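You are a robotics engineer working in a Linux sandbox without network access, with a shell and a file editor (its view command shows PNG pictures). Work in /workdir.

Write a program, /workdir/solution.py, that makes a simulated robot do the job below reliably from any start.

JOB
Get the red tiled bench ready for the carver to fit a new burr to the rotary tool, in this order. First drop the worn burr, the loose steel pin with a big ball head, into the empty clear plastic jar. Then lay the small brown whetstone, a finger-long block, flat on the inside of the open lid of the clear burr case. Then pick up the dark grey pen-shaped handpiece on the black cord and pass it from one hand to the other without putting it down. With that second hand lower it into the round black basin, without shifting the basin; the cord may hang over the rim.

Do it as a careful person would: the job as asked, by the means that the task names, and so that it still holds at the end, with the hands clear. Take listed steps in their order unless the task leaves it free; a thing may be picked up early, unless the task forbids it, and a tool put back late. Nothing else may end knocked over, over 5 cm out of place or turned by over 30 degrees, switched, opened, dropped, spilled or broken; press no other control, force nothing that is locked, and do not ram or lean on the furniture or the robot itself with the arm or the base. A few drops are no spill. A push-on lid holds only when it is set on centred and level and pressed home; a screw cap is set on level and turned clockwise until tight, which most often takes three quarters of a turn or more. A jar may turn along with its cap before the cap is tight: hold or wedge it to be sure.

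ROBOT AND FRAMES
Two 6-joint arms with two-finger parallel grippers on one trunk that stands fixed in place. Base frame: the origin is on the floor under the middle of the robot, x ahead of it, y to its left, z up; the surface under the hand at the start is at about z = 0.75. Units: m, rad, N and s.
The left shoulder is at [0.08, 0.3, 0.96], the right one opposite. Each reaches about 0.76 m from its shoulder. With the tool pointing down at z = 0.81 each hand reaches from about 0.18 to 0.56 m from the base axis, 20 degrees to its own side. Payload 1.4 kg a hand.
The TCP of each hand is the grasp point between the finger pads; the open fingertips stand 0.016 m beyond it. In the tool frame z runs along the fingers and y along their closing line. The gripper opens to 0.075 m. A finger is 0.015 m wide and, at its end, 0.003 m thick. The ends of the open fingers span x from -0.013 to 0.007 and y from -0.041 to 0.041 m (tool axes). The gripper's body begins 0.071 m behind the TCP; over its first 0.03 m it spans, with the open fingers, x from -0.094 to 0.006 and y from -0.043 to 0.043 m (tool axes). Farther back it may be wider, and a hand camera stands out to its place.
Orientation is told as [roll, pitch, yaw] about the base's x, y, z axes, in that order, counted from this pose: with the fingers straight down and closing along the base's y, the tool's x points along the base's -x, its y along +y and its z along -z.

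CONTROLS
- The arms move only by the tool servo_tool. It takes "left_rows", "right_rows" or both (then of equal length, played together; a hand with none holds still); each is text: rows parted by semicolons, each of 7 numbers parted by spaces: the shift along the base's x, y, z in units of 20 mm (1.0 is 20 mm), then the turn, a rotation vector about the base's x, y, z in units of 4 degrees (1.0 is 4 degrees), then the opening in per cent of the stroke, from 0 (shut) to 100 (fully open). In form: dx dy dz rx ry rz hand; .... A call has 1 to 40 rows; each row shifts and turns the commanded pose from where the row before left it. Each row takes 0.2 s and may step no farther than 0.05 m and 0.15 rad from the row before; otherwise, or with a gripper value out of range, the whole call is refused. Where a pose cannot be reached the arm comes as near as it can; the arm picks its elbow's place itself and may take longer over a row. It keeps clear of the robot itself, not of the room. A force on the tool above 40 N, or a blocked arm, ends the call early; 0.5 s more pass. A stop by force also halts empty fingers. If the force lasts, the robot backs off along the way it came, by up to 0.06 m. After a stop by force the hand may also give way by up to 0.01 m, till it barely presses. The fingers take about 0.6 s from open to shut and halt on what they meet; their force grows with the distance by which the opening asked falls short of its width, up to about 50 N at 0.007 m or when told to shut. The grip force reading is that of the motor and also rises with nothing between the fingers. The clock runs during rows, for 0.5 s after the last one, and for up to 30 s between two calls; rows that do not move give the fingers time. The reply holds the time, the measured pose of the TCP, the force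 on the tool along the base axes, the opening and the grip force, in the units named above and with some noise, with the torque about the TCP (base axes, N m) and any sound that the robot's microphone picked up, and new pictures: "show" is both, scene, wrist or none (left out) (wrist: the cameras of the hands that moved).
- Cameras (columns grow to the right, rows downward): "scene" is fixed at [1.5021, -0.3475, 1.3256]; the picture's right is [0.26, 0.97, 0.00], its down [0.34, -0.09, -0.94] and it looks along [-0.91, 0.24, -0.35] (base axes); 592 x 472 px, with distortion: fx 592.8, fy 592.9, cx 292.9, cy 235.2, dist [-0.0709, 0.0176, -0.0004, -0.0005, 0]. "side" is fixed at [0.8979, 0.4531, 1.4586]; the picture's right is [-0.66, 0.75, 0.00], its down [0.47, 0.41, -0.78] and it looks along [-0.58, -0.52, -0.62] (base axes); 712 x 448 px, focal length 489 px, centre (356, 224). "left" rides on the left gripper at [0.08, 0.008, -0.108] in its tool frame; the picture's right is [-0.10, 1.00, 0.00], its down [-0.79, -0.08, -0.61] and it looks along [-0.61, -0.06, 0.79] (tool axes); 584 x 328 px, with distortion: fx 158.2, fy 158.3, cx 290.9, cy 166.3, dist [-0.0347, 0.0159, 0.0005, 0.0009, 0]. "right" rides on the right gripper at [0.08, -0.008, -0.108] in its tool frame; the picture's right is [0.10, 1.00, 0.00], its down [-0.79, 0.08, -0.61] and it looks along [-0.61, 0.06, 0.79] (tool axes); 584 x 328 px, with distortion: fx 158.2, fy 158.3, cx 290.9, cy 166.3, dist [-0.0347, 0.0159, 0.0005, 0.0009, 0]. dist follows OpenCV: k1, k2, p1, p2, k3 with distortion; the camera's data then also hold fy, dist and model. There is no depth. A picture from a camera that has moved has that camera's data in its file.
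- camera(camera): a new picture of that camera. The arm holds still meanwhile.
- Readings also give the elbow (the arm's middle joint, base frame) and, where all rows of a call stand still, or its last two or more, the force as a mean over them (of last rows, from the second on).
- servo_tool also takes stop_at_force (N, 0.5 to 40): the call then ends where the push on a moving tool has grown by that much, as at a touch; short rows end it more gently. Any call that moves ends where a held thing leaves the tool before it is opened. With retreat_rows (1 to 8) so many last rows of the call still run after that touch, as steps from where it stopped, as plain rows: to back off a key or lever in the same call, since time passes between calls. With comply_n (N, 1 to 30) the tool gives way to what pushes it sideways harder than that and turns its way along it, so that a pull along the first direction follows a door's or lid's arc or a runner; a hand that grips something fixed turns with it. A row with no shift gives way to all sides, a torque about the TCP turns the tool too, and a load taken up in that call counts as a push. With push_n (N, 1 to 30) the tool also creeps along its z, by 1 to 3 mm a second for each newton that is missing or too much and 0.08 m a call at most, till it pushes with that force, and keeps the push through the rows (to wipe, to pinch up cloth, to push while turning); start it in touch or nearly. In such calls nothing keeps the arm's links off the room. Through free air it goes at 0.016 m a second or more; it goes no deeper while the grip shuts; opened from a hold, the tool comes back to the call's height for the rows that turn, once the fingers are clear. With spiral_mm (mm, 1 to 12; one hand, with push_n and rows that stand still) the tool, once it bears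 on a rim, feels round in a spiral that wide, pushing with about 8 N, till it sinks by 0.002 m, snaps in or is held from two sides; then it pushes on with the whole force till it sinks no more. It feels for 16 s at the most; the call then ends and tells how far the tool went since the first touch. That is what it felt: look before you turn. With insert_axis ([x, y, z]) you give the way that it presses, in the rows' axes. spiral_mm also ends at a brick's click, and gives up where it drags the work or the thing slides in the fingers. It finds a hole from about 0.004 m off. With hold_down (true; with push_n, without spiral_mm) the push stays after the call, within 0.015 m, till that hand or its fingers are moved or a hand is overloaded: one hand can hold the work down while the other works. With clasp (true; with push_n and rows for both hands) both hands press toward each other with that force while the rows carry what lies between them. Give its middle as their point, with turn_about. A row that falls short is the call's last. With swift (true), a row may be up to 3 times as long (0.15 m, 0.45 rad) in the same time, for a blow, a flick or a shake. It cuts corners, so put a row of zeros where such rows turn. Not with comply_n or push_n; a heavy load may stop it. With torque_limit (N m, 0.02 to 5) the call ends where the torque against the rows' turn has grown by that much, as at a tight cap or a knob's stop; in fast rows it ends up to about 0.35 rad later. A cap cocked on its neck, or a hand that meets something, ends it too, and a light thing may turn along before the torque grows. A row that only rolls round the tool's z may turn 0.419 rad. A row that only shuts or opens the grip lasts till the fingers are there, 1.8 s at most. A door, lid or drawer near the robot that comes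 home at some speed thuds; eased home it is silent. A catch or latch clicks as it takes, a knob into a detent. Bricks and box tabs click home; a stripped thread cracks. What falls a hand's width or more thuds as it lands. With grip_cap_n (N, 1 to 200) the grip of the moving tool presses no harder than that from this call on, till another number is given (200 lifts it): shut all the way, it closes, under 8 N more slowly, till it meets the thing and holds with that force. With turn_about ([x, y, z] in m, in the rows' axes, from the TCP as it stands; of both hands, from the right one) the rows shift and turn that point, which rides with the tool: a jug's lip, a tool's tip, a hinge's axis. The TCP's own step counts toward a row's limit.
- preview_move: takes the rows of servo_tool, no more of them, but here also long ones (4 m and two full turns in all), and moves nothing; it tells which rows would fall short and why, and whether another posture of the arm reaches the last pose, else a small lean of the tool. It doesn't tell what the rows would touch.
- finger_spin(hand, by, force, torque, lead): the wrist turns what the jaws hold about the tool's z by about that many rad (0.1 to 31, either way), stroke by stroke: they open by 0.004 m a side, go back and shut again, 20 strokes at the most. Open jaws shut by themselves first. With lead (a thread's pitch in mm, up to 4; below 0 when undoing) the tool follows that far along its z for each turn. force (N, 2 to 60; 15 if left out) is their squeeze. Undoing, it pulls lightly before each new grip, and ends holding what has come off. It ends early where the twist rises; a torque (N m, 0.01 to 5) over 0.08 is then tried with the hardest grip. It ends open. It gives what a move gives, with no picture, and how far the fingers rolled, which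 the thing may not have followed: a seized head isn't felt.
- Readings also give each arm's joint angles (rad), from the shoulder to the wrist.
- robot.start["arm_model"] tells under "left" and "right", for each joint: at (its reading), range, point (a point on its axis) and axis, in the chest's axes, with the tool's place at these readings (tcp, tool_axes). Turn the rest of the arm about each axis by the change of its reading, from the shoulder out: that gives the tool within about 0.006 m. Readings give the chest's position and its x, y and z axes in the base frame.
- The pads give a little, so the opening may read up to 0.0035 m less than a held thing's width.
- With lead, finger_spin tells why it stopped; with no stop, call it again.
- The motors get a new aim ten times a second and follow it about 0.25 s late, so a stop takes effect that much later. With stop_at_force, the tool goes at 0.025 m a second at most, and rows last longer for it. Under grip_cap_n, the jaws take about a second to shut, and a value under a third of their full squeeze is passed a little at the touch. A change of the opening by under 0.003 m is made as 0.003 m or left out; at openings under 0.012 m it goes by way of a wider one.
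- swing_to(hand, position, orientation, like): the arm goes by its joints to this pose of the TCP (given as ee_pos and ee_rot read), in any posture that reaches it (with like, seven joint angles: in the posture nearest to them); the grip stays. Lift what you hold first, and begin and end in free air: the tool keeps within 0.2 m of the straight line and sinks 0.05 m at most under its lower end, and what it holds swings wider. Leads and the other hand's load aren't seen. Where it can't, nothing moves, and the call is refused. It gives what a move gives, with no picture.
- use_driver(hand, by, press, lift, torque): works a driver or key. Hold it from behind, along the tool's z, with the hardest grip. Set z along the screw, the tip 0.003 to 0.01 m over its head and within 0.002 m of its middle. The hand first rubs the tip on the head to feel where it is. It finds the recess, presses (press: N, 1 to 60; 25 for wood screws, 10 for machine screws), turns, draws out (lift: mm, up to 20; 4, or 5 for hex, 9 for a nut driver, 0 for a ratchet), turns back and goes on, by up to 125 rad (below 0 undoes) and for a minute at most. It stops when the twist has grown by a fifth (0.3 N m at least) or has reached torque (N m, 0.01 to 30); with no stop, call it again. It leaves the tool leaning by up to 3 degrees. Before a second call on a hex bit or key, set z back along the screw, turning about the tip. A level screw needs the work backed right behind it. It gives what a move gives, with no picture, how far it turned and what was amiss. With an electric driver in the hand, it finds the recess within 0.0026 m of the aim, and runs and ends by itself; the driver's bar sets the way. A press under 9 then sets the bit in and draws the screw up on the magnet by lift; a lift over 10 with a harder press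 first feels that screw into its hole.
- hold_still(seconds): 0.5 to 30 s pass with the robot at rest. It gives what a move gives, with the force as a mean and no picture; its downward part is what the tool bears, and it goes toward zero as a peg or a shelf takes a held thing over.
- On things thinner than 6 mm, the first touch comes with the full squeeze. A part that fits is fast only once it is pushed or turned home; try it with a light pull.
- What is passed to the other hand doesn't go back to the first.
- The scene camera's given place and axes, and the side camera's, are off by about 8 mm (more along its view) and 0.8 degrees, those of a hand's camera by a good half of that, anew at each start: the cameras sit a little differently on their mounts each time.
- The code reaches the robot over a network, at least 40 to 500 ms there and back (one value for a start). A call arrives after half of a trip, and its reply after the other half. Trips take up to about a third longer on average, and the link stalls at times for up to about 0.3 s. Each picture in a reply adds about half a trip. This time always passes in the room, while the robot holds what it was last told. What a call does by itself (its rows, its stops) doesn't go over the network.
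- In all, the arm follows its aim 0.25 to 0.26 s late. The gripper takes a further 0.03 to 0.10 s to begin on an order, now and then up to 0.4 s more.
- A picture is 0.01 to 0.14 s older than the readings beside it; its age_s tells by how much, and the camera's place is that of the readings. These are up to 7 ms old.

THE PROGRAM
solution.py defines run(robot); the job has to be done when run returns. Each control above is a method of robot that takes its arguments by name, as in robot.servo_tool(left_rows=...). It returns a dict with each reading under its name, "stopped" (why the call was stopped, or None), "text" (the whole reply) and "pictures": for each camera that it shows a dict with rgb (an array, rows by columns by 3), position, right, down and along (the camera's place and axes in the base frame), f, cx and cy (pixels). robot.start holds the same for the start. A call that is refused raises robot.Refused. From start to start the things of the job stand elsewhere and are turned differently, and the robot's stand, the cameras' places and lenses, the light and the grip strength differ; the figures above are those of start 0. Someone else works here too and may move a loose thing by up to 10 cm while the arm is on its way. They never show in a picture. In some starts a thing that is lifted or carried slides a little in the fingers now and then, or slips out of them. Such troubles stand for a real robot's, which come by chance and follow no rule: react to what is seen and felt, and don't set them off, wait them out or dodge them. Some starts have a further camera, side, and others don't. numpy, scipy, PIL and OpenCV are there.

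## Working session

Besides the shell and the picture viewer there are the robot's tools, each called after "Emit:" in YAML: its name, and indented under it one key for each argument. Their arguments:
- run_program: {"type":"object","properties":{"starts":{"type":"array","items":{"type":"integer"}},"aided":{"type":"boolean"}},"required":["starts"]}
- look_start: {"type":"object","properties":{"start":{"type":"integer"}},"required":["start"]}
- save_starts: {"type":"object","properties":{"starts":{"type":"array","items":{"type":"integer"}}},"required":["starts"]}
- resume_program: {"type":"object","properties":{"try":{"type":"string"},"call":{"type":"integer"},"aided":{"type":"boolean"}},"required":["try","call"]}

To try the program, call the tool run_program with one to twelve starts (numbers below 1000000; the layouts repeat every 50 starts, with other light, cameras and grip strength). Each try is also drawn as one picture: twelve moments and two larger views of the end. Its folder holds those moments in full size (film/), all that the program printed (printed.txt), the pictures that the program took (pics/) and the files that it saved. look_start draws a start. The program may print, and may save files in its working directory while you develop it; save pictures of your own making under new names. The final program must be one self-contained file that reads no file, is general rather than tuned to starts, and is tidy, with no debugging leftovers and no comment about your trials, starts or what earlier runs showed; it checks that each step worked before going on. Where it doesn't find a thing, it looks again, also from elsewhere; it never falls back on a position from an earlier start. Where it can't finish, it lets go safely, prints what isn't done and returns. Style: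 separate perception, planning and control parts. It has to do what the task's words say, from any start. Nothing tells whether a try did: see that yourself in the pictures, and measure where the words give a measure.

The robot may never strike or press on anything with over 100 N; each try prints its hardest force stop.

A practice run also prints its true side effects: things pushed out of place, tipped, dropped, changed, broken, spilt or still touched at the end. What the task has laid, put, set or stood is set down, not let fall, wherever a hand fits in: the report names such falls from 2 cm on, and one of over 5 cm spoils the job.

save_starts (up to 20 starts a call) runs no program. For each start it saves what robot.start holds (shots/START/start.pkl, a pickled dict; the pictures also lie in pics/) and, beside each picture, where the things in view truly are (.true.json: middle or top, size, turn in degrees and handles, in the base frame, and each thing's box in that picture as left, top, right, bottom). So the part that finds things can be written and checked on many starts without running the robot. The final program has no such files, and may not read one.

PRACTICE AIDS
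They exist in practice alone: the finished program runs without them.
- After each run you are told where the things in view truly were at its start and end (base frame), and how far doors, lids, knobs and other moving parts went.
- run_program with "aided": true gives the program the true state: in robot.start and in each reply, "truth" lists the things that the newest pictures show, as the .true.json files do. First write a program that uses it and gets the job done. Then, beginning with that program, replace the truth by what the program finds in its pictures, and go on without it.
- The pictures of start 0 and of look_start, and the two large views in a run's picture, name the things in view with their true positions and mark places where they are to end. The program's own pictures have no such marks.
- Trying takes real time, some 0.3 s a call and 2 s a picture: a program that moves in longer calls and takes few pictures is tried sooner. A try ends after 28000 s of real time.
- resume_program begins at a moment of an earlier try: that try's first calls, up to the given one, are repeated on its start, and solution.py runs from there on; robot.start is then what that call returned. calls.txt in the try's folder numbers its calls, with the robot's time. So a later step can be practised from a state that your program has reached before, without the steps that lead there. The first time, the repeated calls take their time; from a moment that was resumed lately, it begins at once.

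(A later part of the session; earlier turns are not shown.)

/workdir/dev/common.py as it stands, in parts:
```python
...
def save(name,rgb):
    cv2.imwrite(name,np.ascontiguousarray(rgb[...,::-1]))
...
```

```bash
cd /workdir && sed -n 70,105p runs/025_start43/calls.txt | cut -c1-200; ls runs/025_start43/pics/*left.png | tr '\n' ' '; echo; sed -n 70,90p runs/024_start40/calls.txt | cut -c1-200
```

```text
70 109.6 s servo_tool
71 109.7 s camera
72 111.8 s servo_tool
73 113.6 s servo_tool
74 113.7 s camera
75 115.9 s servo_tool
76 116.0 s camera
77 117.2 s servo_tool
78 117.2 s camera
79 118.5 s servo_tool
80 121.1 s servo_tool
81 122.7 s servo_tool
82 124.3 s servo_tool
83 125.9 s servo_tool
84 127.7 s servo_tool
85 129.3 s servo_tool
86 131.1 s servo_tool
87 135.8 s servo_tool
88 139.1 s servo_tool
89 139.1 s camera
90 139.5 s camera
91 143.2 s servo_tool
92 147.2 s servo_tool
93 147.2 s camera
94 149.8 s servo_tool
95 149.9 s camera
96 152.1 s servo_tool
97 154.5 s servo_tool
98 155.5 s servo_tool
99 157.3 s servo_tool
100 158.5 s servo_tool
101 159.7 s servo_tool
102 160.9 s servo_tool
103 162.1 s servo_tool
104 163.3 s servo_tool
105 164.5 s servo_tool
runs/025_start43/pics/000_left.png runs/025_start43/pics/016_left.png runs/025_start43/pics/018_left.png runs/025_start43/pics/021_left.png runs/025_start43/pics/023_left.png runs/025_start43/pics/068_left.png runs/025_start43/pics/069_left.png runs/025_start43/pics/072_left.png runs/025_start43/pics/075_left.png runs/025_start43/pics/088_left.png runs/025_start43/pics/091_left.png runs/025_start43/pics/094_left.png runs/025_start43/pics/096_left.png runs/025_start43/pics/110_left.png runs/025_start43/pics/111_left.png runs/025_start43/pics/144_left.png runs/025_start43/pics/146_left.png runs/025_start43/pics/148_left.png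 runs/025_start43/pics/158_left.png runs/025_start43/pics/160_left.png runs/025_start43/pics/180_left.png 
70 112.2 s servo_tool
71 113.5 s servo_tool
72 114.5 s servo_tool
73 114.7 s camera
74 116.8 s servo_tool
75 118.8 s servo_tool
76 120.5 s servo_tool
77 122.1 s servo_tool
78 123.8 s servo_tool
79 125.8 s servo_tool
80 127.5 s servo_tool
81 129.4 s servo_tool
82 133.4 s servo_tool
83 136.7 s servo_tool
84 136.9 s camera
85 137.2 s camera
86 139.8 s servo_tool
87 140.0 s camera
88 144.3 s servo_tool
89 144.4 s camera
90 145.9 s servo_tool
```

View /workdir/runs/025_start43/film.png

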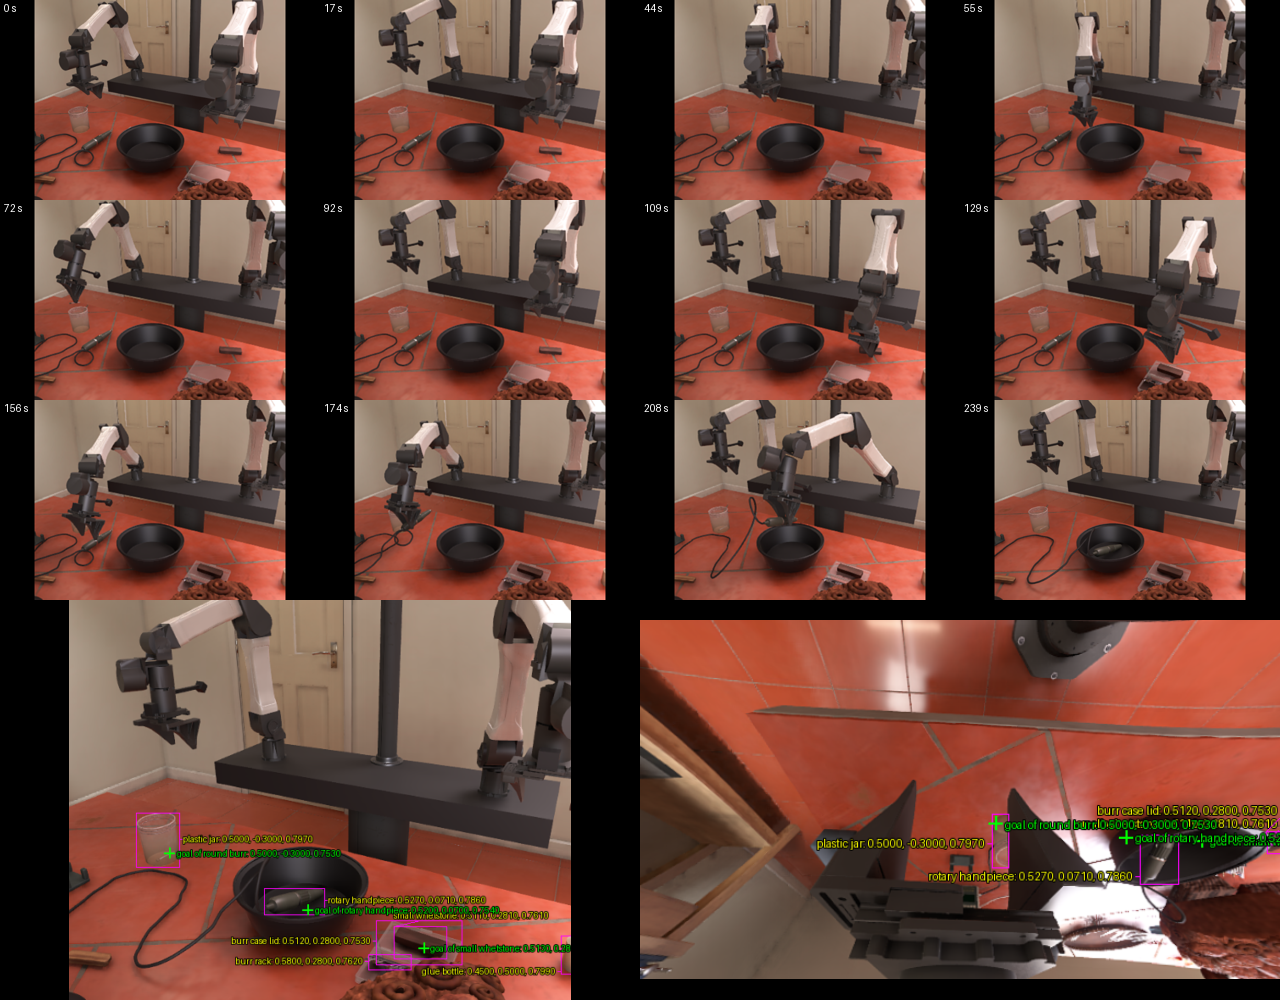

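Emit:
run_program:
  starts: [48,49,70202,81355,92408,13511,24614,35717,46820,57923,68026,79129]

```text
start 48: the program ran to its end; ended at 260 s after 160 calls; force stops 0; side effects: none; picture: runs/026_start48/film.png
truly, at the start (base frame, m): round burr middle [0.356, -0.07, 0.753], turned -90.0 degrees; plastic jar top [0.45, -0.25, 0.753], turned -90.0 degrees; small whetstone middle [0.294, 0.374, 0.757], turned -44.0 degrees; burr case lid top [0.463, 0.33, 0.754], turned -90.0 degrees; rotary handpiece middle [0.49, -0.11, 0.763], turned -90.0 degrees; black rubber basin top [0.47, 0.12, 0.754], turned -90.0 degrees; plastic jar middle [0.45, -0.25, 0.797], turned -90.0 degrees; collet ring middle [0.491, -0.11, 0.763], turned to 0.0 degrees (shut 0.0, open 60.0); handpiece rest middle [0.61, -0.35, 0.765], turned -90.0 degrees; handpiece cord middle [0.646, -0.187, 0.757]; black rubber basin middle [0.47, 0.12, 0.786], turned -90.0 degrees; burr case lid middle [0.463, 0.33, 0.753], turned to 180.0 degrees (shut 0.0, open 180.0); large whetstone middle [0.63, -0.58, 0.764], turned -10.0 degrees; needle burr middle [0.543, 0.281, 0.772], turned -90.0 degrees; power switch middle [0.787, -0.316, 0.842], turned to -14.0 degrees (shut -14.0, open 14.0); ball burr middle [0.542, 0.287, 0.771], turned -90.0 degrees
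truly, at the end (base frame, m): round burr middle [0.445, -0.252, 0.757], turned -93.0 degrees; plastic jar top [0.449, -0.25, 0.753], turned -90.0 degrees; small whetstone middle [0.459, 0.331, 0.761], turned -88.0 degrees; burr case lid top [0.462, 0.33, 0.754], turned -90.0 degrees; rotary handpiece middle [0.471, 0.122, 0.784], turned 5.0 degrees; black rubber basin top [0.47, 0.12, 0.754], turned -90.0 degrees; glue bottle middle [0.4, 0.55, 0.799], turned -90.0 degrees; burr case lid middle [0.461, 0.33, 0.753], turned to 180.0 degrees (shut 0.0, open 180.0); plastic jar middle [0.449, -0.25, 0.797], turned -90.0 degrees; marking scriber middle [0.33, 0.633, 0.759], turned -90.0 degrees; needle burr middle [0.54, 0.368, 0.771], turned -90.0 degrees; ball burr middle [0.54, 0.374, 0.771], turned -90.0 degrees; drum burr middle [0.542, 0.38, 0.772], turned -90.0 degrees; flame burr middle [0.539, 0.356, 0.77], turned -90.0 degrees; cone burr middle [0.542, 0.362, 0.772], turned -90.0 degrees; drum burr middle [0.538, 0.35, 0.77], turned -90.0 degrees
truly, parts that move: collet ring turns from 0 (shut) to 60 (open) degrees: 0 at the start, 0 to 0 on the way, 0 at the end; burr case lid turns from 0 (shut) to 180 (open) degrees: 180 at the start, 180 to 180 on the way, 180 at the end; power switch turns from -14 (shut) to 14 (open) degrees: -14 at the start, -14 to -14 on the way, -14 at the end; speed dial turns from 0 (shut) to 270 (open) degrees: 0 at the start, 0 to 0 on the way, 0 at the end; burr rack turns from 0 (shut) to 75 (open) degrees: 38.7 at the start, 38.6 to 38.7 on the way, 38.6 at the end; burr case lid turns from 0 (shut) to 180 (open) degrees: 180 at the start, 180 to 180 on the way, 180 at the end; burr case lid turns from 0 (shut) to 180 (open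) degrees: 180 at the start, 180 to 180 on the way, 180 at the end; direction switch slides from 0 (shut) to 16 (open) mm: 0 at the start, 0 to 0 on the way, 0 at the end
Done.

start 49: the program ran to its end; ended at 256 s after 157 calls; force stops 0; side effects: none; picture: runs/026_start49/film.png
truly, at the start (base frame, m): round burr middle [0.356, -0.07, 0.753], turned -90.0 degrees; plastic jar top [0.45, -0.25, 0.753], turned -90.0 degrees; small whetstone middle [0.283, 0.299, 0.757], turned 141.0 degrees; burr case lid top [0.463, 0.33, 0.754], turned -90.0 degrees; rotary handpiece middle [0.49, -0.11, 0.763], turned -90.0 degrees; black rubber basin top [0.47, 0.12, 0.754], turned -90.0 degrees; plastic jar middle [0.45, -0.25, 0.797], turned -90.0 degrees; collet ring middle [0.491, -0.11, 0.763], turned to 0.0 degrees (shut 0.0, open 60.0); handpiece rest middle [0.61, -0.35, 0.765], turned -90.0 degrees; handpiece cord middle [0.646, -0.187, 0.757]; black rubber basin middle [0.47, 0.12, 0.786], turned -90.0 degrees; large whetstone middle [0.63, -0.58, 0.764], turned -10.0 degrees; power switch middle [0.787, -0.316, 0.842], turned to -14.0 degrees (shut -14.0, open 14.0); burr case lid middle [0.463, 0.33, 0.753], turned to 180.0 degrees (shut 0.0, open 180.0); pale stick offcut middle [0.736, -0.108, 0.756], turned -68.0 degrees; ball burr middle [0.542, 0.287, 0.771], turned -90.0 degrees
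truly, at the end (base frame, m): round burr middle [0.444, -0.247, 0.757], turned -90.0 degrees; plastic jar top [0.45, -0.25, 0.753], turned -90.0 degrees; small whetstone middle [0.46, 0.333, 0.761], turned 88.0 degrees; burr case lid top [0.465, 0.331, 0.754], turned -90.0 degrees; rotary handpiece middle [0.476, 0.117, 0.785], turned 21.0 degrees; black rubber basin top [0.47, 0.12, 0.754], turned -90.0 degrees; glue bottle middle [0.4, 0.55, 0.799], turned -90.0 degrees; burr case lid middle [0.465, 0.331, 0.753], turned to 180.0 degrees (shut 0.0, open 180.0); plastic jar middle [0.45, -0.25, 0.797], turned -90.0 degrees; marking scriber middle [0.33, 0.633, 0.759], turned -90.0 degrees; needle burr middle [0.544, 0.368, 0.771], turned -90.0 degrees; ball burr middle [0.544, 0.374, 0.771], turned -90.0 degrees; drum burr middle [0.546, 0.38, 0.772], turned -90.0 degrees; flame burr middle [0.543, 0.357, 0.77], turned -90.0 degrees; cone burr middle [0.546, 0.362, 0.772], turned -90.0 degrees; burr rack middle [0.532, 0.331, 0.762], turned to 38.6 degrees (shut 0.0, open 75.0)
truly, parts that move: collet ring turns from 0 (shut) to 60 (open) degrees: 0 at the start, 0 to 0 on the way, -0 at the end; power switch turns from -14 (shut) to 14 (open) degrees: -14 at the start, -14 to -14 on the way, -14 at the end; burr case lid turns from 0 (shut) to 180 (open) degrees: 180 at the start, 180 to 180 on the way, 180 at the end; burr rack turns from 0 (shut) to 75 (open) degrees: 38.7 at the start, 38.6 to 38.7 on the way, 38.6 at the end; speed dial turns from 0 (shut) to 270 (open) degrees: 0 at the start, 0 to 0 on the way, 0 at the end; burr case lid turns from 0 (shut) to 180 (open) degrees: 180 at the start, 180 to 180 on the way, 180 at the end; burr case lid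 turns from 0 (shut) to 180 (open) degrees: 180 at the start, 180 to 180 on the way, 180 at the end; direction switch slides from 0 (shut) to 16 (open) mm: 0 at the start, 0 to 0 on the way, 0 at the end
Done.

start 70202: the program ran to its end; ended at 251 s after 158 calls; force stops 0; side effects: none; picture: runs/026_start70202/film.png
truly, at the start (base frame, m): round burr middle [0.356, -0.17, 0.753], turned -90.0 degrees; plastic jar top [0.45, -0.35, 0.753], turned -90.0 degrees; small whetstone middle [0.306, 0.179, 0.757], turned 47.0 degrees; burr case lid top [0.463, 0.23, 0.754], turned -90.0 degrees; rotary handpiece middle [0.49, -0.21, 0.763], turned -90.0 degrees; black rubber basin top [0.47, 0.02, 0.754], turned -90.0 degrees; glue bottle middle [0.4, 0.45, 0.799], turned -90.0 degrees; burr case lid middle [0.463, 0.23, 0.753], turned to 180.0 degrees (shut 0.0, open 180.0); plastic jar middle [0.45, -0.35, 0.797], turned -90.0 degrees; ball burr middle [0.541, 0.273, 0.771], turned -90.0 degrees; drum burr middle [0.543, 0.279, 0.772], turned -90.0 degrees; burr rack middle [0.53, 0.23, 0.762], turned to 38.7 degrees (shut 0.0, open 75.0); drum burr middle [0.543, 0.221, 0.772], turned -90.0 degrees; burr case middle [0.54, 0.23, 0.756], turned -90.0 degrees; marking scriber middle [0.33, 0.533, 0.759], turned -90.0 degrees; black rubber basin middle [0.47, 0.02, 0.786], turned -90.0 degrees
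truly, at the end (base frame, m): round burr middle [0.447, -0.352, 0.757], turned -92.0 degrees; plastic jar top [0.45, -0.35, 0.753], turned -90.0 degrees; small whetstone middle [0.461, 0.23, 0.761], turned -90.0 degrees; burr case lid top [0.466, 0.23, 0.754], turned -90.0 degrees; rotary handpiece middle [0.473, 0.023, 0.784], turned 17.0 degrees; black rubber basin top [0.47, 0.02, 0.754], turned -90.0 degrees; glue bottle middle [0.4, 0.45, 0.799], turned -90.0 degrees; plastic jar middle [0.45, -0.35, 0.797], turned -90.0 degrees; marking scriber middle [0.33, 0.533, 0.759], turned -90.0 degrees; burr case lid middle [0.465, 0.23, 0.753], turned to 180.0 degrees (shut 0.0, open 180.0); drum burr middle [0.546, 0.279, 0.772], turned -90.0 degrees; ball burr middle [0.544, 0.274, 0.771], turned -91.0 degrees; needle burr middle [0.544, 0.268, 0.771], turned -90.0 degrees; cone burr middle [0.546, 0.262, 0.772], turned -90.0 degrees; flame burr middle [0.543, 0.256, 0.77], turned -90.0 degrees; drum burr middle [0.542, 0.25, 0.77], turned -90.0 degrees
truly, parts that move: burr case lid turns from 0 (shut) to 180 (open) degrees: 180 at the start, 180 to 180 on the way, 180 at the end; burr rack turns from 0 (shut) to 75 (open) degrees: 38.7 at the start, 38.5 to 38.7 on the way, 38.5 at the end; collet ring turns from 0 (shut) to 60 (open) degrees: 0 at the start, 0 to 0 on the way, -0 at the end; power switch turns from -14 (shut) to 14 (open) degrees: -14 at the start, -14 to -14 on the way, -14 at the end; direction switch slides from 0 (shut) to 16 (open) mm: 0 at the start, 0 to 0 on the way, 0 at the end; burr case lid turns from 0 (shut) to 180 (open) degrees: 180 at the start, 180 to 180 on the way, 180 at the end
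Done.

start 81355: the program ran to its end; ended at 275 s after 155 calls; force stops 0; side effects: none; picture: runs/026_start81355/film.png
truly, at the start (base frame, m): round burr middle [0.406, -0.12, 0.753], turned -90.0 degrees; plastic jar top [0.5, -0.3, 0.753], turned -90.0 degrees; small whetstone middle [0.34, 0.367, 0.757], turned 139.0 degrees; burr case lid top [0.513, 0.28, 0.754], turned -90.0 degrees; rotary handpiece middle [0.54, -0.16, 0.763], turned -90.0 degrees; black rubber basin top [0.52, 0.07, 0.754], turned -90.0 degrees; plastic jar middle [0.5, -0.3, 0.797], turned -90.0 degrees; burr case lid middle [0.513, 0.28, 0.753], turned to 180.0 degrees (shut 0.0, open 180.0); burr rack middle [0.58, 0.28, 0.762], turned to 38.7 degrees (shut 0.0, open 75.0); needle burr middle [0.593, 0.289, 0.772], turned -90.0 degrees; drum burr middle [0.59, 0.3, 0.77], turned -90.0 degrees; cone burr middle [0.593, 0.312, 0.772], turned -90.0 degrees; drum burr middle [0.593, 0.271, 0.772], turned -90.0 degrees; drum burr middle [0.593, 0.329, 0.772], turned -90.0 degrees; flame burr middle [0.593, 0.248, 0.772], turned -90.0 degrees; drum burr middle [0.589, 0.242, 0.769], turned -90.0 degrees
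truly, at the end (base frame, m): round burr middle [0.492, -0.304, 0.757], turned -109.0 degrees; plastic jar top [0.499, -0.3, 0.753], turned -90.0 degrees; small whetstone middle [0.51, 0.281, 0.761], turned 93.0 degrees; burr case lid top [0.514, 0.28, 0.754], turned -90.0 degrees; rotary handpiece middle [0.523, 0.067, 0.785], turned 5.0 degrees; black rubber basin top [0.52, 0.07, 0.754], turned -90.0 degrees; glue bottle middle [0.45, 0.5, 0.799], turned -90.0 degrees; marking scriber middle [0.38, 0.583, 0.759], turned -90.0 degrees; plastic jar middle [0.499, -0.3, 0.797], turned -90.0 degrees; burr case lid middle [0.514, 0.28, 0.753], turned to 180.0 degrees (shut 0.0, open 180.0); needle burr middle [0.592, 0.318, 0.771], turned -90.0 degrees; drum burr middle [0.594, 0.329, 0.772], turned -90.0 degrees; ball burr middle [0.592, 0.323, 0.771], turned -90.0 degrees; flame burr middle [0.591, 0.306, 0.77], turned -90.0 degrees; cone burr middle [0.594, 0.312, 0.772], turned -90.0 degrees; drum burr middle [0.591, 0.3, 0.77], turned -90.0 degrees
truly, parts that move: burr case lid turns from 0 (shut) to 180 (open) degrees: 180 at the start, 180 to 180 on the way, 180 at the end; burr rack turns from 0 (shut) to 75 (open) degrees: 38.7 at the start, 38.6 to 38.7 on the way, 38.6 at the end; collet ring turns from 0 (shut) to 60 (open) degrees: 0 at the start, 0 to 0 on the way, 0 at the end; power switch turns from -14 (shut) to 14 (open) degrees: -14 at the start, -14 to -14 on the way, -14 at the end; direction switch slides from 0 (shut) to 16 (open) mm: 0 at the start, 0 to 0 on the way, 0 at the end; burr case lid turns from 0 (shut) to 180 (open) degrees: 180 at the start, 180 to 180 on the way, 180 at the end
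Done.

start 92408: the program ran to its end; ended at 249 s after 165 calls; force stops 0; side effects: none; picture: runs/026_start92408/film.png
truly, at the start (base frame, m): round burr middle [0.356, -0.12, 0.753], turned -90.0 degrees; plastic jar top [0.45, -0.3, 0.753], turned -90.0 degrees; small whetstone middle [0.296, 0.287, 0.757], turned 180.0 degrees; burr case lid top [0.463, 0.28, 0.754], turned -90.0 degrees; rotary handpiece middle [0.49, -0.16, 0.763], turned -90.0 degrees; black rubber basin top [0.47, 0.07, 0.754], turned -90.0 degrees; plastic jar middle [0.45, -0.3, 0.797], turned -90.0 degrees; burr case lid middle [0.463, 0.28, 0.753], turned to 180.0 degrees (shut 0.0, open 180.0); burr rack middle [0.53, 0.28, 0.762], turned to 38.7 degrees (shut 0.0, open 75.0); flame burr middle [0.54, 0.306, 0.77], turned -90.0 degrees; ball burr middle [0.539, 0.294, 0.769], turned -90.0 degrees; drum burr middle [0.54, 0.3, 0.77], turned -90.0 degrees; needle burr middle [0.543, 0.289, 0.772], turned -90.0 degrees; cone burr middle [0.54, 0.283, 0.77], turned -90.0 degrees; cone burr middle [0.543, 0.312, 0.772], turned -90.0 degrees; flame burr middle [0.54, 0.277, 0.77], turned -90.0 degrees
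truly, at the end (base frame, m): round burr middle [0.445, -0.303, 0.757], turned -99.0 degrees; plastic jar top [0.45, -0.3, 0.753], turned -90.0 degrees; small whetstone middle [0.462, 0.282, 0.761], turned 87.0 degrees; burr case lid top [0.463, 0.28, 0.754], turned -90.0 degrees; rotary handpiece middle [0.474, 0.073, 0.784], turned 29.0 degrees; black rubber basin top [0.471, 0.071, 0.754], turned -91.0 degrees; glue bottle middle [0.4, 0.5, 0.799], turned -90.0 degrees; plastic jar middle [0.45, -0.3, 0.797], turned -90.0 degrees; burr case lid middle [0.463, 0.28, 0.753], turned to 180.0 degrees (shut 0.0, open 180.0); drum burr middle [0.544, 0.329, 0.772], turned -90.0 degrees; needle burr middle [0.542, 0.318, 0.77], turned -90.0 degrees; ball burr middle [0.542, 0.324, 0.77], turned -90.0 degrees; cone burr middle [0.544, 0.312, 0.772], turned -90.0 degrees; flame burr middle [0.541, 0.306, 0.77], turned -90.0 degrees; drum burr middle [0.54, 0.3, 0.769], turned -90.0 degrees; ball burr middle [0.54, 0.295, 0.769], turned -90.0 degrees
truly, parts that move: burr case lid turns from 0 (shut) to 180 (open) degrees: 180 at the start, 180 to 180 on the way, 180 at the end; burr rack turns from 0 (shut) to 75 (open) degrees: 38.7 at the start, 37.4 to 38.7 on the way, 37.4 at the end; collet ring turns from 0 (shut) to 60 (open) degrees: 0 at the start, 0 to 0 on the way, 0 at the end; power switch turns from -14 (shut) to 14 (open) degrees: -14 at the start, -14 to -14 on the way, -14 at the end; direction switch slides from 0 (shut) to 16 (open) mm: 0 at the start, 0 to 0 on the way, 0 at the end; speed dial turns from 0 (shut) to 270 (open) degrees: 0 at the start, 0 to 0 on the way, 0 at the end
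Done.

start 13511: the program ran to its end; ended at 251 s after 156 calls; force stops 0; side effects: none; picture: runs/026_start13511/film.png
truly, at the start (base frame, m): round burr middle [0.356, -0.12, 0.753], turned -90.0 degrees; plastic jar top [0.45, -0.3, 0.753], turned -90.0 degrees; small whetstone middle [0.368, 0.338, 0.757], turned 92.0 degrees; burr case lid top [0.463, 0.28, 0.754], turned -90.0 degrees; rotary handpiece middle [0.49, -0.16, 0.763], turned -90.0 degrees; black rubber basin top [0.47, 0.07, 0.754], turned -90.0 degrees; plastic jar middle [0.45, -0.3, 0.797], turned -90.0 degrees; burr case lid middle [0.463, 0.28, 0.753], turned to 180.0 degrees (shut 0.0, open 180.0); burr rack middle [0.53, 0.28, 0.762], turned to 38.7 degrees (shut 0.0, open 75.0); flame burr middle [0.54, 0.306, 0.77], turned -90.0 degrees; needle burr middle [0.543, 0.289, 0.772], turned -90.0 degrees; needle burr middle [0.541, 0.318, 0.771], turned -90.0 degrees; drum burr middle [0.54, 0.3, 0.77], turned -90.0 degrees; cone burr middle [0.54, 0.283, 0.77], turned -90.0 degrees; flame burr middle [0.54, 0.277, 0.77], turned -90.0 degrees; cone burr middle [0.543, 0.312, 0.772], turned -90.0 degrees
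truly, at the end (base frame, m): plastic jar top [0.45, -0.3, 0.753], turned -90.0 degrees; small whetstone middle [0.459, 0.28, 0.761], turned -88.0 degrees; burr case lid top [0.463, 0.28, 0.754], turned -90.0 degrees; rotary handpiece middle [0.472, 0.07, 0.785], turned 9.0 degrees; black rubber basin top [0.47, 0.07, 0.754], turned -90.0 degrees; glue bottle middle [0.4, 0.5, 0.799], turned -90.0 degrees; plastic jar middle [0.45, -0.3, 0.797], turned -90.0 degrees; marking scriber middle [0.33, 0.583, 0.759], turned -90.0 degrees; burr case lid middle [0.462, 0.28, 0.753], turned to 180.0 degrees (shut 0.0, open 180.0); drum burr middle [0.543, 0.329, 0.772], turned -90.0 degrees; needle burr middle [0.541, 0.318, 0.771], turned -90.0 degrees; ball burr middle [0.541, 0.324, 0.771], turned -90.0 degrees; cone burr middle [0.543, 0.312, 0.772], turned -90.0 degrees; flame burr middle [0.54, 0.306, 0.77], turned -90.0 degrees; drum burr middle [0.539, 0.3, 0.77], turned -90.0 degrees; ball burr middle [0.539, 0.295, 0.769], turned -90.0 degrees
truly, parts that move: burr case lid turns from 0 (shut) to 180 (open) degrees: 180 at the start, 180 to 180 on the way, 180 at the end; burr rack turns from 0 (shut) to 75 (open) degrees: 38.7 at the start, 38.4 to 38.7 on the way, 38.4 at the end; collet ring turns from 0 (shut) to 60 (open) degrees: 0 at the start, 0 to 0 on the way, 0 at the end; burr case lid turns from 0 (shut) to 180 (open) degrees: 180 at the start, 180 to 180 on the way, 180 at the end; power switch turns from -14 (shut) to 14 (open) degrees: -14 at the start, -14 to -14 on the way, -14 at the end; direction switch slides from 0 (shut) to 16 (open) mm: 0 at the start, 0 to 0 on the way, 0 at the end
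Done.

start 24614: the program ran to its end; ended at 247 s after 160 calls; force stops 0; side effects: none; picture: runs/026_start24614/film.png
truly, at the start (base frame, m): round burr middle [0.356, -0.17, 0.753], turned -90.0 degrees; plastic jar top [0.45, -0.35, 0.753], turned -90.0 degrees; small whetstone middle [0.266, 0.208, 0.757], turned 164.0 degrees; burr case lid top [0.463, 0.23, 0.754], turned -90.0 degrees; rotary handpiece middle [0.49, -0.21, 0.763], turned -90.0 degrees; black rubber basin top [0.47, 0.02, 0.754], turned -90.0 degrees; glue bottle middle [0.4, 0.45, 0.799], turned -90.0 degrees; burr case lid middle [0.463, 0.23, 0.753], turned to 180.0 degrees (shut 0.0, open 180.0); drum burr middle [0.543, 0.279, 0.772], turned -90.0 degrees; burr rack middle [0.53, 0.23, 0.762], turned to 38.7 degrees (shut 0.0, open 75.0); drum burr middle [0.543, 0.221, 0.772], turned -90.0 degrees; flame burr middle [0.543, 0.198, 0.772], turned -90.0 degrees; drum burr middle [0.539, 0.192, 0.769], turned -90.0 degrees; ball burr middle [0.542, 0.186, 0.771], turned -90.0 degrees; burr case middle [0.54, 0.23, 0.756], turned -90.0 degrees; needle burr middle [0.543, 0.181, 0.772], turned -90.0 degrees
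truly, at the end (base frame, m): round burr middle [0.447, -0.353, 0.757], turned -85.0 degrees; plastic jar top [0.45, -0.35, 0.753], turned -90.0 degrees; small whetstone middle [0.461, 0.206, 0.763], turned 91.0 degrees; burr case lid top [0.462, 0.23, 0.754], turned -90.0 degrees; rotary handpiece middle [0.477, 0.016, 0.786], turned 30.0 degrees; black rubber basin top [0.47, 0.02, 0.754], turned -90.0 degrees; glue bottle middle [0.4, 0.45, 0.799], turned -90.0 degrees; plastic jar middle [0.45, -0.35, 0.797], turned -90.0 degrees; marking scriber middle [0.33, 0.533, 0.759], turned -90.0 degrees; burr case lid middle [0.462, 0.23, 0.753], turned to 180.0 degrees (shut 0.0, open 180.0); drum burr middle [0.543, 0.279, 0.772], turned -91.0 degrees; ball burr middle [0.541, 0.274, 0.77], turned -90.0 degrees; needle burr middle [0.541, 0.268, 0.77], turned -91.0 degrees; cone burr middle [0.543, 0.262, 0.772], turned -90.0 degrees; flame burr middle [0.54, 0.256, 0.77], turned -90.0 degrees; drum burr middle [0.539, 0.25, 0.769], turned -90.0 degrees
truly, parts that move: burr case lid turns from 0 (shut) to 180 (open) degrees: 180 at the start, 180 to 180 on the way, 180 at the end; burr rack turns from 0 (shut) to 75 (open) degrees: 38.7 at the start, 37.7 to 38.7 on the way, 37.7 at the end; collet ring turns from 0 (shut) to 60 (open) degrees: 0 at the start, 0 to 0 on the way, 0 at the end; power switch turns from -14 (shut) to 14 (open) degrees: -14 at the start, -14 to -14 on the way, -14 at the end; direction switch slides from 0 (shut) to 16 (open) mm: 0 at the start, 0 to 0 on the way, 0 at the end; burr case lid turns from 0 (shut) to 180 (open) degrees: 180 at the start, 180 to 180 on the way, 180 at the end
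Done.

start 35717: the program ran to its end; ended at 262 s after 159 calls; force stops 0; side effects: none; picture: runs/026_start35717/film.png
truly, at the start (base frame, m): round burr middle [0.406, -0.17, 0.753], turned -90.0 degrees; plastic jar top [0.5, -0.35, 0.753], turned -90.0 degrees; small whetstone middle [0.365, 0.289, 0.757], turned 88.0 degrees; burr case lid top [0.513, 0.23, 0.754], turned -90.0 degrees; rotary handpiece middle [0.54, -0.21, 0.763], turned -90.0 degrees; black rubber basin top [0.52, 0.02, 0.754], turned -90.0 degrees; glue bottle middle [0.45, 0.45, 0.799], turned -90.0 degrees; burr case lid middle [0.513, 0.23, 0.753], turned to 180.0 degrees (shut 0.0, open 180.0); plastic jar middle [0.5, -0.35, 0.797], turned -90.0 degrees; marking scriber middle [0.38, 0.533, 0.759], turned -90.0 degrees; drum burr middle [0.593, 0.279, 0.772], turned -90.0 degrees; cone burr middle [0.593, 0.262, 0.772], turned -90.0 degrees; drum burr middle [0.59, 0.25, 0.77], turned -90.0 degrees; burr rack middle [0.58, 0.23, 0.762], turned to 38.7 degrees (shut 0.0, open 75.0); needle burr middle [0.593, 0.239, 0.772], turned -90.0 degrees; drum burr middle [0.593, 0.221, 0.772], turned -90.0 degrees
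truly, at the end (base frame, m): round burr middle [0.495, -0.351, 0.757], turned -83.0 degrees; plastic jar top [0.5, -0.35, 0.753], turned -90.0 degrees; small whetstone middle [0.511, 0.233, 0.761], turned 90.0 degrees; burr case lid top [0.512, 0.23, 0.754], turned -90.0 degrees; rotary handpiece middle [0.524, 0.022, 0.785], turned -7.0 degrees; black rubber basin top [0.52, 0.02, 0.754], turned -90.0 degrees; glue bottle middle [0.45, 0.45, 0.799], turned -90.0 degrees; marking scriber middle [0.38, 0.533, 0.759], turned -90.0 degrees; plastic jar middle [0.5, -0.35, 0.797], turned -90.0 degrees; burr case lid middle [0.511, 0.23, 0.753], turned to 180.0 degrees (shut 0.0, open 180.0); drum burr middle [0.592, 0.279, 0.772], turned -90.0 degrees; needle burr middle [0.59, 0.268, 0.771], turned -90.0 degrees; ball burr middle [0.59, 0.273, 0.771], turned -90.0 degrees; cone burr middle [0.592, 0.262, 0.772], turned -90.0 degrees; flame burr middle [0.589, 0.256, 0.77], turned -90.0 degrees; drum burr middle [0.588, 0.25, 0.77], turned -90.0 degrees
truly, parts that move: burr case lid turns from 0 (shut) to 180 (open) degrees: 180 at the start, 180 to 180 on the way, 180 at the end; burr rack turns from 0 (shut) to 75 (open) degrees: 38.7 at the start, 38.6 to 38.7 on the way, 38.6 at the end; collet ring turns from 0 (shut) to 60 (open) degrees: 0 at the start, 0 to 0 on the way, 0 at the end; power switch turns from -14 (shut) to 14 (open) degrees: -14 at the start, -14 to -14 on the way, -14 at the end; direction switch slides from 0 (shut) to 16 (open) mm: 0 at the start, 0 to 0 on the way, 0 at the end; burr case lid turns from 0 (shut) to 180 (open) degrees: 180 at the start, 180 to 180 on the way, 180 at the end
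Done.

start 46820: the program ran to its end; ended at 267 s after 163 calls; force stops 0; side effects: none; picture: runs/026_start46820/film.png
truly, at the start (base frame, m): round burr middle [0.406, -0.12, 0.753], turned -90.0 degrees; plastic jar top [0.5, -0.3, 0.753], turned -90.0 degrees; small whetstone middle [0.375, 0.321, 0.757], turned 171.0 degrees; burr case lid top [0.513, 0.28, 0.754], turned -90.0 degrees; rotary handpiece middle [0.54, -0.16, 0.763], turned -90.0 degrees; black rubber basin top [0.52, 0.07, 0.754], turned -90.0 degrees; plastic jar middle [0.5, -0.3, 0.797], turned -90.0 degrees; burr case lid middle [0.513, 0.28, 0.753], turned to 180.0 degrees (shut 0.0, open 180.0); burr rack middle [0.58, 0.28, 0.762], turned to 38.7 degrees (shut 0.0, open 75.0); needle burr middle [0.593, 0.289, 0.772], turned -90.0 degrees; drum burr middle [0.59, 0.3, 0.77], turned -90.0 degrees; flame burr middle [0.59, 0.277, 0.77], turned -90.0 degrees; cone burr middle [0.593, 0.312, 0.772], turned -90.0 degrees; drum burr middle [0.593, 0.271, 0.772], turned -90.0 degrees; drum burr middle [0.593, 0.329, 0.772], turned -90.0 degrees; flame burr middle [0.593, 0.248, 0.772], turned -90.0 degrees
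truly, at the end (base frame, m): plastic jar top [0.5, -0.3, 0.753], turned -90.0 degrees; small whetstone middle [0.508, 0.28, 0.761], turned 90.0 degrees; burr case lid top [0.515, 0.28, 0.754], turned -90.0 degrees; rotary handpiece middle [0.524, 0.071, 0.785], turned 16.0 degrees; black rubber basin top [0.52, 0.07, 0.754], turned -90.0 degrees; glue bottle middle [0.45, 0.5, 0.799], turned -90.0 degrees; marking scriber middle [0.38, 0.583, 0.759], turned -90.0 degrees; plastic jar middle [0.5, -0.3, 0.797], turned -90.0 degrees; burr case lid middle [0.515, 0.28, 0.753], turned to 180.0 degrees (shut 0.0, open 180.0); needle burr middle [0.593, 0.318, 0.771], turned -90.0 degrees; drum burr middle [0.595, 0.329, 0.772], turned -90.0 degrees; ball burr middle [0.593, 0.324, 0.771], turned -90.0 degrees; flame burr middle [0.592, 0.306, 0.77], turned -90.0 degrees; cone burr middle [0.595, 0.312, 0.772], turned -90.0 degrees; drum burr middle [0.592, 0.3, 0.77], turned -90.0 degrees; burr rack middle [0.582, 0.28, 0.762], turned to 38.6 degrees (shut 0.0, open 75.0)
truly, parts that move: burr case lid turns from 0 (shut) to 180 (open) degrees: 180 at the start, 180 to 180 on the way, 180 at the end; burr rack turns from 0 (shut) to 75 (open) degrees: 38.7 at the start, 38.6 to 38.7 on the way, 38.6 at the end; collet ring turns from 0 (shut) to 60 (open) degrees: 0 at the start, 0 to 0 on the way, 0 at the end; power switch turns from -14 (shut) to 14 (open) degrees: -14 at the start, -14 to -14 on the way, -14 at the end; direction switch slides from 0 (shut) to 16 (open) mm: 0 at the start, 0 to 0 on the way, 0 at the end; burr case lid turns from 0 (shut) to 180 (open) degrees: 180 at the start, 180 to 180 on the way, 180 at the end; burr case lid turns from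 0 (shut) to 180 (open) degrees: 180 at the start, 180 to 180 on the way, 180 at the end
Done.

start 57923: the program ran to its end; ended at 256 s after 166 calls; force stops 0; side effects: none; picture: runs/026_start57923/film.png
truly, at the start (base frame, m): round burr middle [0.456, -0.12, 0.753], turned -90.0 degrees; plastic jar top [0.55, -0.3, 0.753], turned -90.0 degrees; small whetstone middle [0.475, 0.26, 0.757], turned -92.0 degrees; burr case lid top [0.563, 0.28, 0.754], turned -90.0 degrees; rotary handpiece middle [0.59, -0.16, 0.763], turned -90.0 degrees; black rubber basin top [0.57, 0.07, 0.754], turned -90.0 degrees; plastic jar middle [0.55, -0.3, 0.797], turned -90.0 degrees; burr case lid middle [0.563, 0.28, 0.753], turned to 180.0 degrees (shut 0.0, open 180.0); glue bottle middle [0.5, 0.5, 0.799], turned -90.0 degrees; burr rack middle [0.63, 0.28, 0.762], turned to 38.7 degrees (shut 0.0, open 75.0); collet ring middle [0.591, -0.16, 0.763], turned to 0.0 degrees (shut 0.0, open 60.0); needle burr middle [0.643, 0.289, 0.772], turned -90.0 degrees; drum burr middle [0.64, 0.3, 0.77], turned -90.0 degrees; ball burr middle [0.639, 0.265, 0.769], turned -90.0 degrees; ball burr middle [0.641, 0.324, 0.771], turned -90.0 degrees; cone burr middle [0.643, 0.312, 0.772], turned -90.0 degrees
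truly, at the end (base frame, m): round burr middle [0.546, -0.302, 0.757], turned -89.0 degrees; plastic jar top [0.55, -0.3, 0.753], turned -90.0 degrees; small whetstone middle [0.559, 0.281, 0.761], turned -88.0 degrees; burr case lid top [0.562, 0.28, 0.754], turned -90.0 degrees; rotary handpiece middle [0.573, 0.071, 0.785], turned -11.0 degrees; black rubber basin top [0.57, 0.07, 0.754], turned -90.0 degrees; glue bottle middle [0.5, 0.5, 0.799], turned -90.0 degrees; marking scriber middle [0.43, 0.583, 0.759], turned -90.0 degrees; plastic jar middle [0.55, -0.3, 0.797], turned -90.0 degrees; burr case lid middle [0.561, 0.28, 0.753], turned to 180.0 degrees (shut 0.0, open 180.0); needle burr middle [0.64, 0.318, 0.771], turned -90.0 degrees; drum burr middle [0.642, 0.329, 0.772], turned -90.0 degrees; ball burr middle [0.64, 0.324, 0.771], turned -90.0 degrees; flame burr middle [0.639, 0.306, 0.77], turned -90.0 degrees; cone burr middle [0.642, 0.312, 0.772], turned -90.0 degrees; burr rack middle [0.628, 0.28, 0.762], turned to 38.6 degrees (shut 0.0, open 75.0)
truly, parts that move: burr case lid turns from 0 (shut) to 180 (open) degrees: 180 at the start, 180 to 180 on the way, 180 at the end; burr rack turns from 0 (shut) to 75 (open) degrees: 38.7 at the start, 38.6 to 38.7 on the way, 38.6 at the end; collet ring turns from 0 (shut) to 60 (open) degrees: 0 at the start, 0 to 0 on the way, 0 at the end; power switch turns from -14 (shut) to 14 (open) degrees: -14 at the start, -14 to -14 on the way, -14 at the end; direction switch slides from 0 (shut) to 16 (open) mm: 0 at the start, 0 to 0 on the way, 0 at the end; burr case lid turns from 0 (shut) to 180 (open) degrees: 180 at the start, 180 to 180 on the way, 180 at the end; burr case lid turns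 from 0 (shut) to 180 (open) degrees: 180 at the start, 180 to 180 on the way, 180 at the end
Done.

start 68026: the program ran to its end; ended at 282 s after 162 calls; force stops 0; side effects: none; picture: runs/026_start68026/film.png
truly, at the start (base frame, m): round burr middle [0.406, -0.12, 0.753], turned -90.0 degrees; plastic jar top [0.5, -0.3, 0.753], turned -90.0 degrees; small whetstone middle [0.402, 0.392, 0.757], turned -170.0 degrees; burr case lid top [0.513, 0.28, 0.754], turned -90.0 degrees; rotary handpiece middle [0.54, -0.16, 0.763], turned -90.0 degrees; black rubber basin top [0.52, 0.07, 0.754], turned -90.0 degrees; plastic jar middle [0.5, -0.3, 0.797], turned -90.0 degrees; burr case lid middle [0.513, 0.28, 0.753], turned to 180.0 degrees (shut 0.0, open 180.0); burr rack middle [0.58, 0.28, 0.762], turned to 38.7 degrees (shut 0.0, open 75.0); flame burr middle [0.59, 0.306, 0.77], turned -90.0 degrees; needle burr middle [0.593, 0.289, 0.772], turned -90.0 degrees; drum burr middle [0.59, 0.3, 0.77], turned -90.0 degrees; cone burr middle [0.593, 0.312, 0.772], turned -90.0 degrees; ball burr middle [0.591, 0.324, 0.771], turned -90.0 degrees; drum burr middle [0.593, 0.329, 0.772], turned -90.0 degrees; drum burr middle [0.593, 0.271, 0.772], turned -90.0 degrees
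truly, at the end (base frame, m): round burr middle [0.502, -0.292, 0.757], turned 159.0 degrees; plastic jar top [0.499, -0.3, 0.753], turned -90.0 degrees; small whetstone middle [0.513, 0.277, 0.761], turned 91.0 degrees; burr case lid top [0.513, 0.28, 0.754], turned -90.0 degrees; rotary handpiece middle [0.526, 0.07, 0.785], turned 21.0 degrees; black rubber basin top [0.52, 0.07, 0.754], turned -90.0 degrees; glue bottle middle [0.45, 0.5, 0.799], turned -90.0 degrees; marking scriber middle [0.38, 0.583, 0.759], turned -90.0 degrees; plastic jar middle [0.499, -0.3, 0.797], turned -90.0 degrees; burr case lid middle [0.512, 0.28, 0.753], turned to 180.0 degrees (shut 0.0, open 180.0); needle burr middle [0.591, 0.318, 0.771], turned -90.0 degrees; drum burr middle [0.593, 0.329, 0.772], turned -90.0 degrees; ball burr middle [0.591, 0.323, 0.771], turned -90.0 degrees; flame burr middle [0.59, 0.306, 0.77], turned -90.0 degrees; cone burr middle [0.593, 0.312, 0.772], turned -90.0 degrees; drum burr middle [0.589, 0.3, 0.77], turned -90.0 degrees
truly, parts that move: burr case lid turns from 0 (shut) to 180 (open) degrees: 180 at the start, 180 to 180 on the way, 180 at the end; burr rack turns from 0 (shut) to 75 (open) degrees: 38.7 at the start, 38.6 to 38.7 on the way, 38.6 at the end; collet ring turns from 0 (shut) to 60 (open) degrees: 0 at the start, 0 to 0 on the way, -0 at the end; power switch turns from -14 (shut) to 14 (open) degrees: -14 at the start, -14 to -14 on the way, -14 at the end; direction switch slides from 0 (shut) to 16 (open) mm: 0 at the start, 0 to 0 on the way, 0 at the end; burr case lid turns from 0 (shut) to 180 (open) degrees: 180 at the start, 180 to 180 on the way, 180 at the end
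Done.

start 79129: the program ran to its end; ended at 267 s after 159 calls; force stops 0; side effects: none; picture: runs/026_start79129/film.png
truly, at the start (base frame, m): round burr middle [0.356, -0.17, 0.753], turned -90.0 degrees; plastic jar top [0.45, -0.35, 0.753], turned -90.0 degrees; small whetstone middle [0.327, 0.268, 0.757], turned 108.0 degrees; burr case lid top [0.463, 0.23, 0.754], turned -90.0 degrees; rotary handpiece middle [0.49, -0.21, 0.763], turned -90.0 degrees; black rubber basin top [0.47, 0.02, 0.754], turned -90.0 degrees; plastic jar middle [0.45, -0.35, 0.797], turned -90.0 degrees; burr case lid middle [0.463, 0.23, 0.753], turned to 180.0 degrees (shut 0.0, open 180.0); collet ring middle [0.491, -0.21, 0.763], turned to 0.0 degrees (shut 0.0, open 60.0); glue bottle middle [0.4, 0.45, 0.799], turned -90.0 degrees; ball burr middle [0.541, 0.274, 0.771], turned -90.0 degrees; drum burr middle [0.543, 0.279, 0.772], turned -90.0 degrees; flame burr middle [0.54, 0.256, 0.77], turned -90.0 degrees; cone burr middle [0.543, 0.262, 0.772], turned -90.0 degrees; drum burr middle [0.54, 0.25, 0.77], turned -90.0 degrees; ball burr middle [0.539, 0.244, 0.769], turned -90.0 degrees
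truly, at the end (base frame, m): round burr middle [0.468, -0.35, 0.778], turned -70.0 degrees; plastic jar top [0.449, -0.35, 0.753], turned -90.0 degrees; small whetstone middle [0.461, 0.23, 0.761], turned 89.0 degrees; burr case lid top [0.462, 0.23, 0.754], turned -90.0 degrees; rotary handpiece middle [0.476, 0.022, 0.785], turned 14.0 degrees; black rubber basin top [0.47, 0.02, 0.754], turned -90.0 degrees; glue bottle middle [0.4, 0.45, 0.799], turned -90.0 degrees; plastic jar middle [0.449, -0.35, 0.797], turned -90.0 degrees; marking scriber middle [0.33, 0.533, 0.759], turned -90.0 degrees; burr case lid middle [0.462, 0.23, 0.753], turned to 180.0 degrees (shut 0.0, open 180.0); drum burr middle [0.542, 0.279, 0.772], turned -90.0 degrees; ball burr middle [0.54, 0.274, 0.771], turned -90.0 degrees; needle burr middle [0.54, 0.268, 0.771], turned -90.0 degrees; cone burr middle [0.543, 0.262, 0.772], turned -90.0 degrees; flame burr middle [0.54, 0.256, 0.77], turned -90.0 degrees; drum burr middle [0.539, 0.25, 0.77], turned -90.0 degrees
truly, parts that move: burr case lid turns from 0 (shut) to 180 (open) degrees: 180 at the start, 180 to 180 on the way, 180 at the end; collet ring turns from 0 (shut) to 60 (open) degrees: 0 at the start, 0 to 0 on the way, -0 at the end; burr rack turns from 0 (shut) to 75 (open) degrees: 38.7 at the start, 38.6 to 38.7 on the way, 38.6 at the end; burr case lid turns from 0 (shut) to 180 (open) degrees: 180 at the start, 180 to 180 on the way, 180 at the end; power switch turns from -14 (shut) to 14 (open) degrees: -14 at the start, -14 to -14 on the way, -14 at the end; direction switch slides from 0 (shut) to 16 (open) mm: 0 at the start, 0 to 0 on the way, 0 at the end
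Done.
```

```bash
cd /workdir && ls runs/026_start24614/pics/*left.png | sed 's/.*\///' | tr '\n' ' '; echo; ls runs/026_start13511/pics/*right.png | sed 's/.*\///' | tr '\n' ' '; echo; ls runs/026_start46820/pics/*right.png | sed 's/.*\///' | tr '\n' ' '; echo; ls dev
```

```text
000_left.png 016_left.png 018_left.png 021_left.png 023_left.png 068_left.png 069_left.png 072_left.png 074_left.png 087_left.png 091_left.png 094_left.png 096_left.png 099_left.png 112_left.png 118_left.png 120_left.png 153_left.png 155_left.png 157_left.png 167_left.png 169_left.png 189_left.png 
000_right.png 003_right.png 006_right.png 008_right.png 011_right.png 028_right.png 030_right.png 048_right.png 052_right.png 055_right.png 057_right.png 062_right.png 065_right.png 123_right.png 126_right.png 139_right.png 143_right.png 
000_right.png 003_right.png 006_right.png 008_right.png 011_right.png 028_right.png 030_right.png 032_right.png 048_right.png 052_right.png 054_right.png 057_right.png 061_right.png 065_right.png 122_right.png 125_right.png 140_right.png 143_right.png 
aided1.py
aided2.py
bas.py
base.py
brief.py
chk39.png
common.py
droop.py
ev.py
faults.py
faults2.py
final_v1.py
g1.png
g2.png
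hh.py
hh2.py
lay.py
low.py
only_hp.py
rec.py
rim3.pkl
src_017
sub.py
t1.py
t_b3.py
t_b4.py
t_b5.py
t_bas.py
t_brown.py
t_f.py
t_f2.py
t_f3.py
t_f4.py
t_f5.py
t_hp.py
t_jar.py
t_jar77.py
t_lid.py
t_lid2.py
t_lid3.py
t_lid4.py
t_plan.py
t_plan2.py
t_rim3.py
t_rim4.py
t_rim5.py
t_ring.py
t_ring2.py
t_sight.py
t_sight2.py
tail.py
```

```bash
cd /workdir && python3 - <<'E'
from PIL import Image, ImageDraw
ns=['074','087','091','094','096','099','112','118']
o=Image.new('RGB',(1168,1312))
for i,n in enumerate(ns):
    m=Image.open(f'runs/026_start24614/pics/{n}_left.png').convert('RGB'); ImageDraw.Draw(m).text((4,4),n,fill='yellow')
    o.paste(m,(584*(i%2),328*(i//2)))
o.save('dev/chk24614.png')
ims=[Image.open(f'runs/026_start{s}/pics/065_right.png').convert('RGB').crop((190,20,390,200)).resize((400,360),Image.LANCZOS) for s in (13511,46820,79129) if __import__('os').path.exists(f'runs/026_start{s}/pics/065_right.png')]
o=Image.new('RGB',(400*len(ims),360))
for i,m in enumerate(ims): o.paste(m,(400*i,0))
o.save('dev/chkb.png')
E
```

```text
(no output)
```

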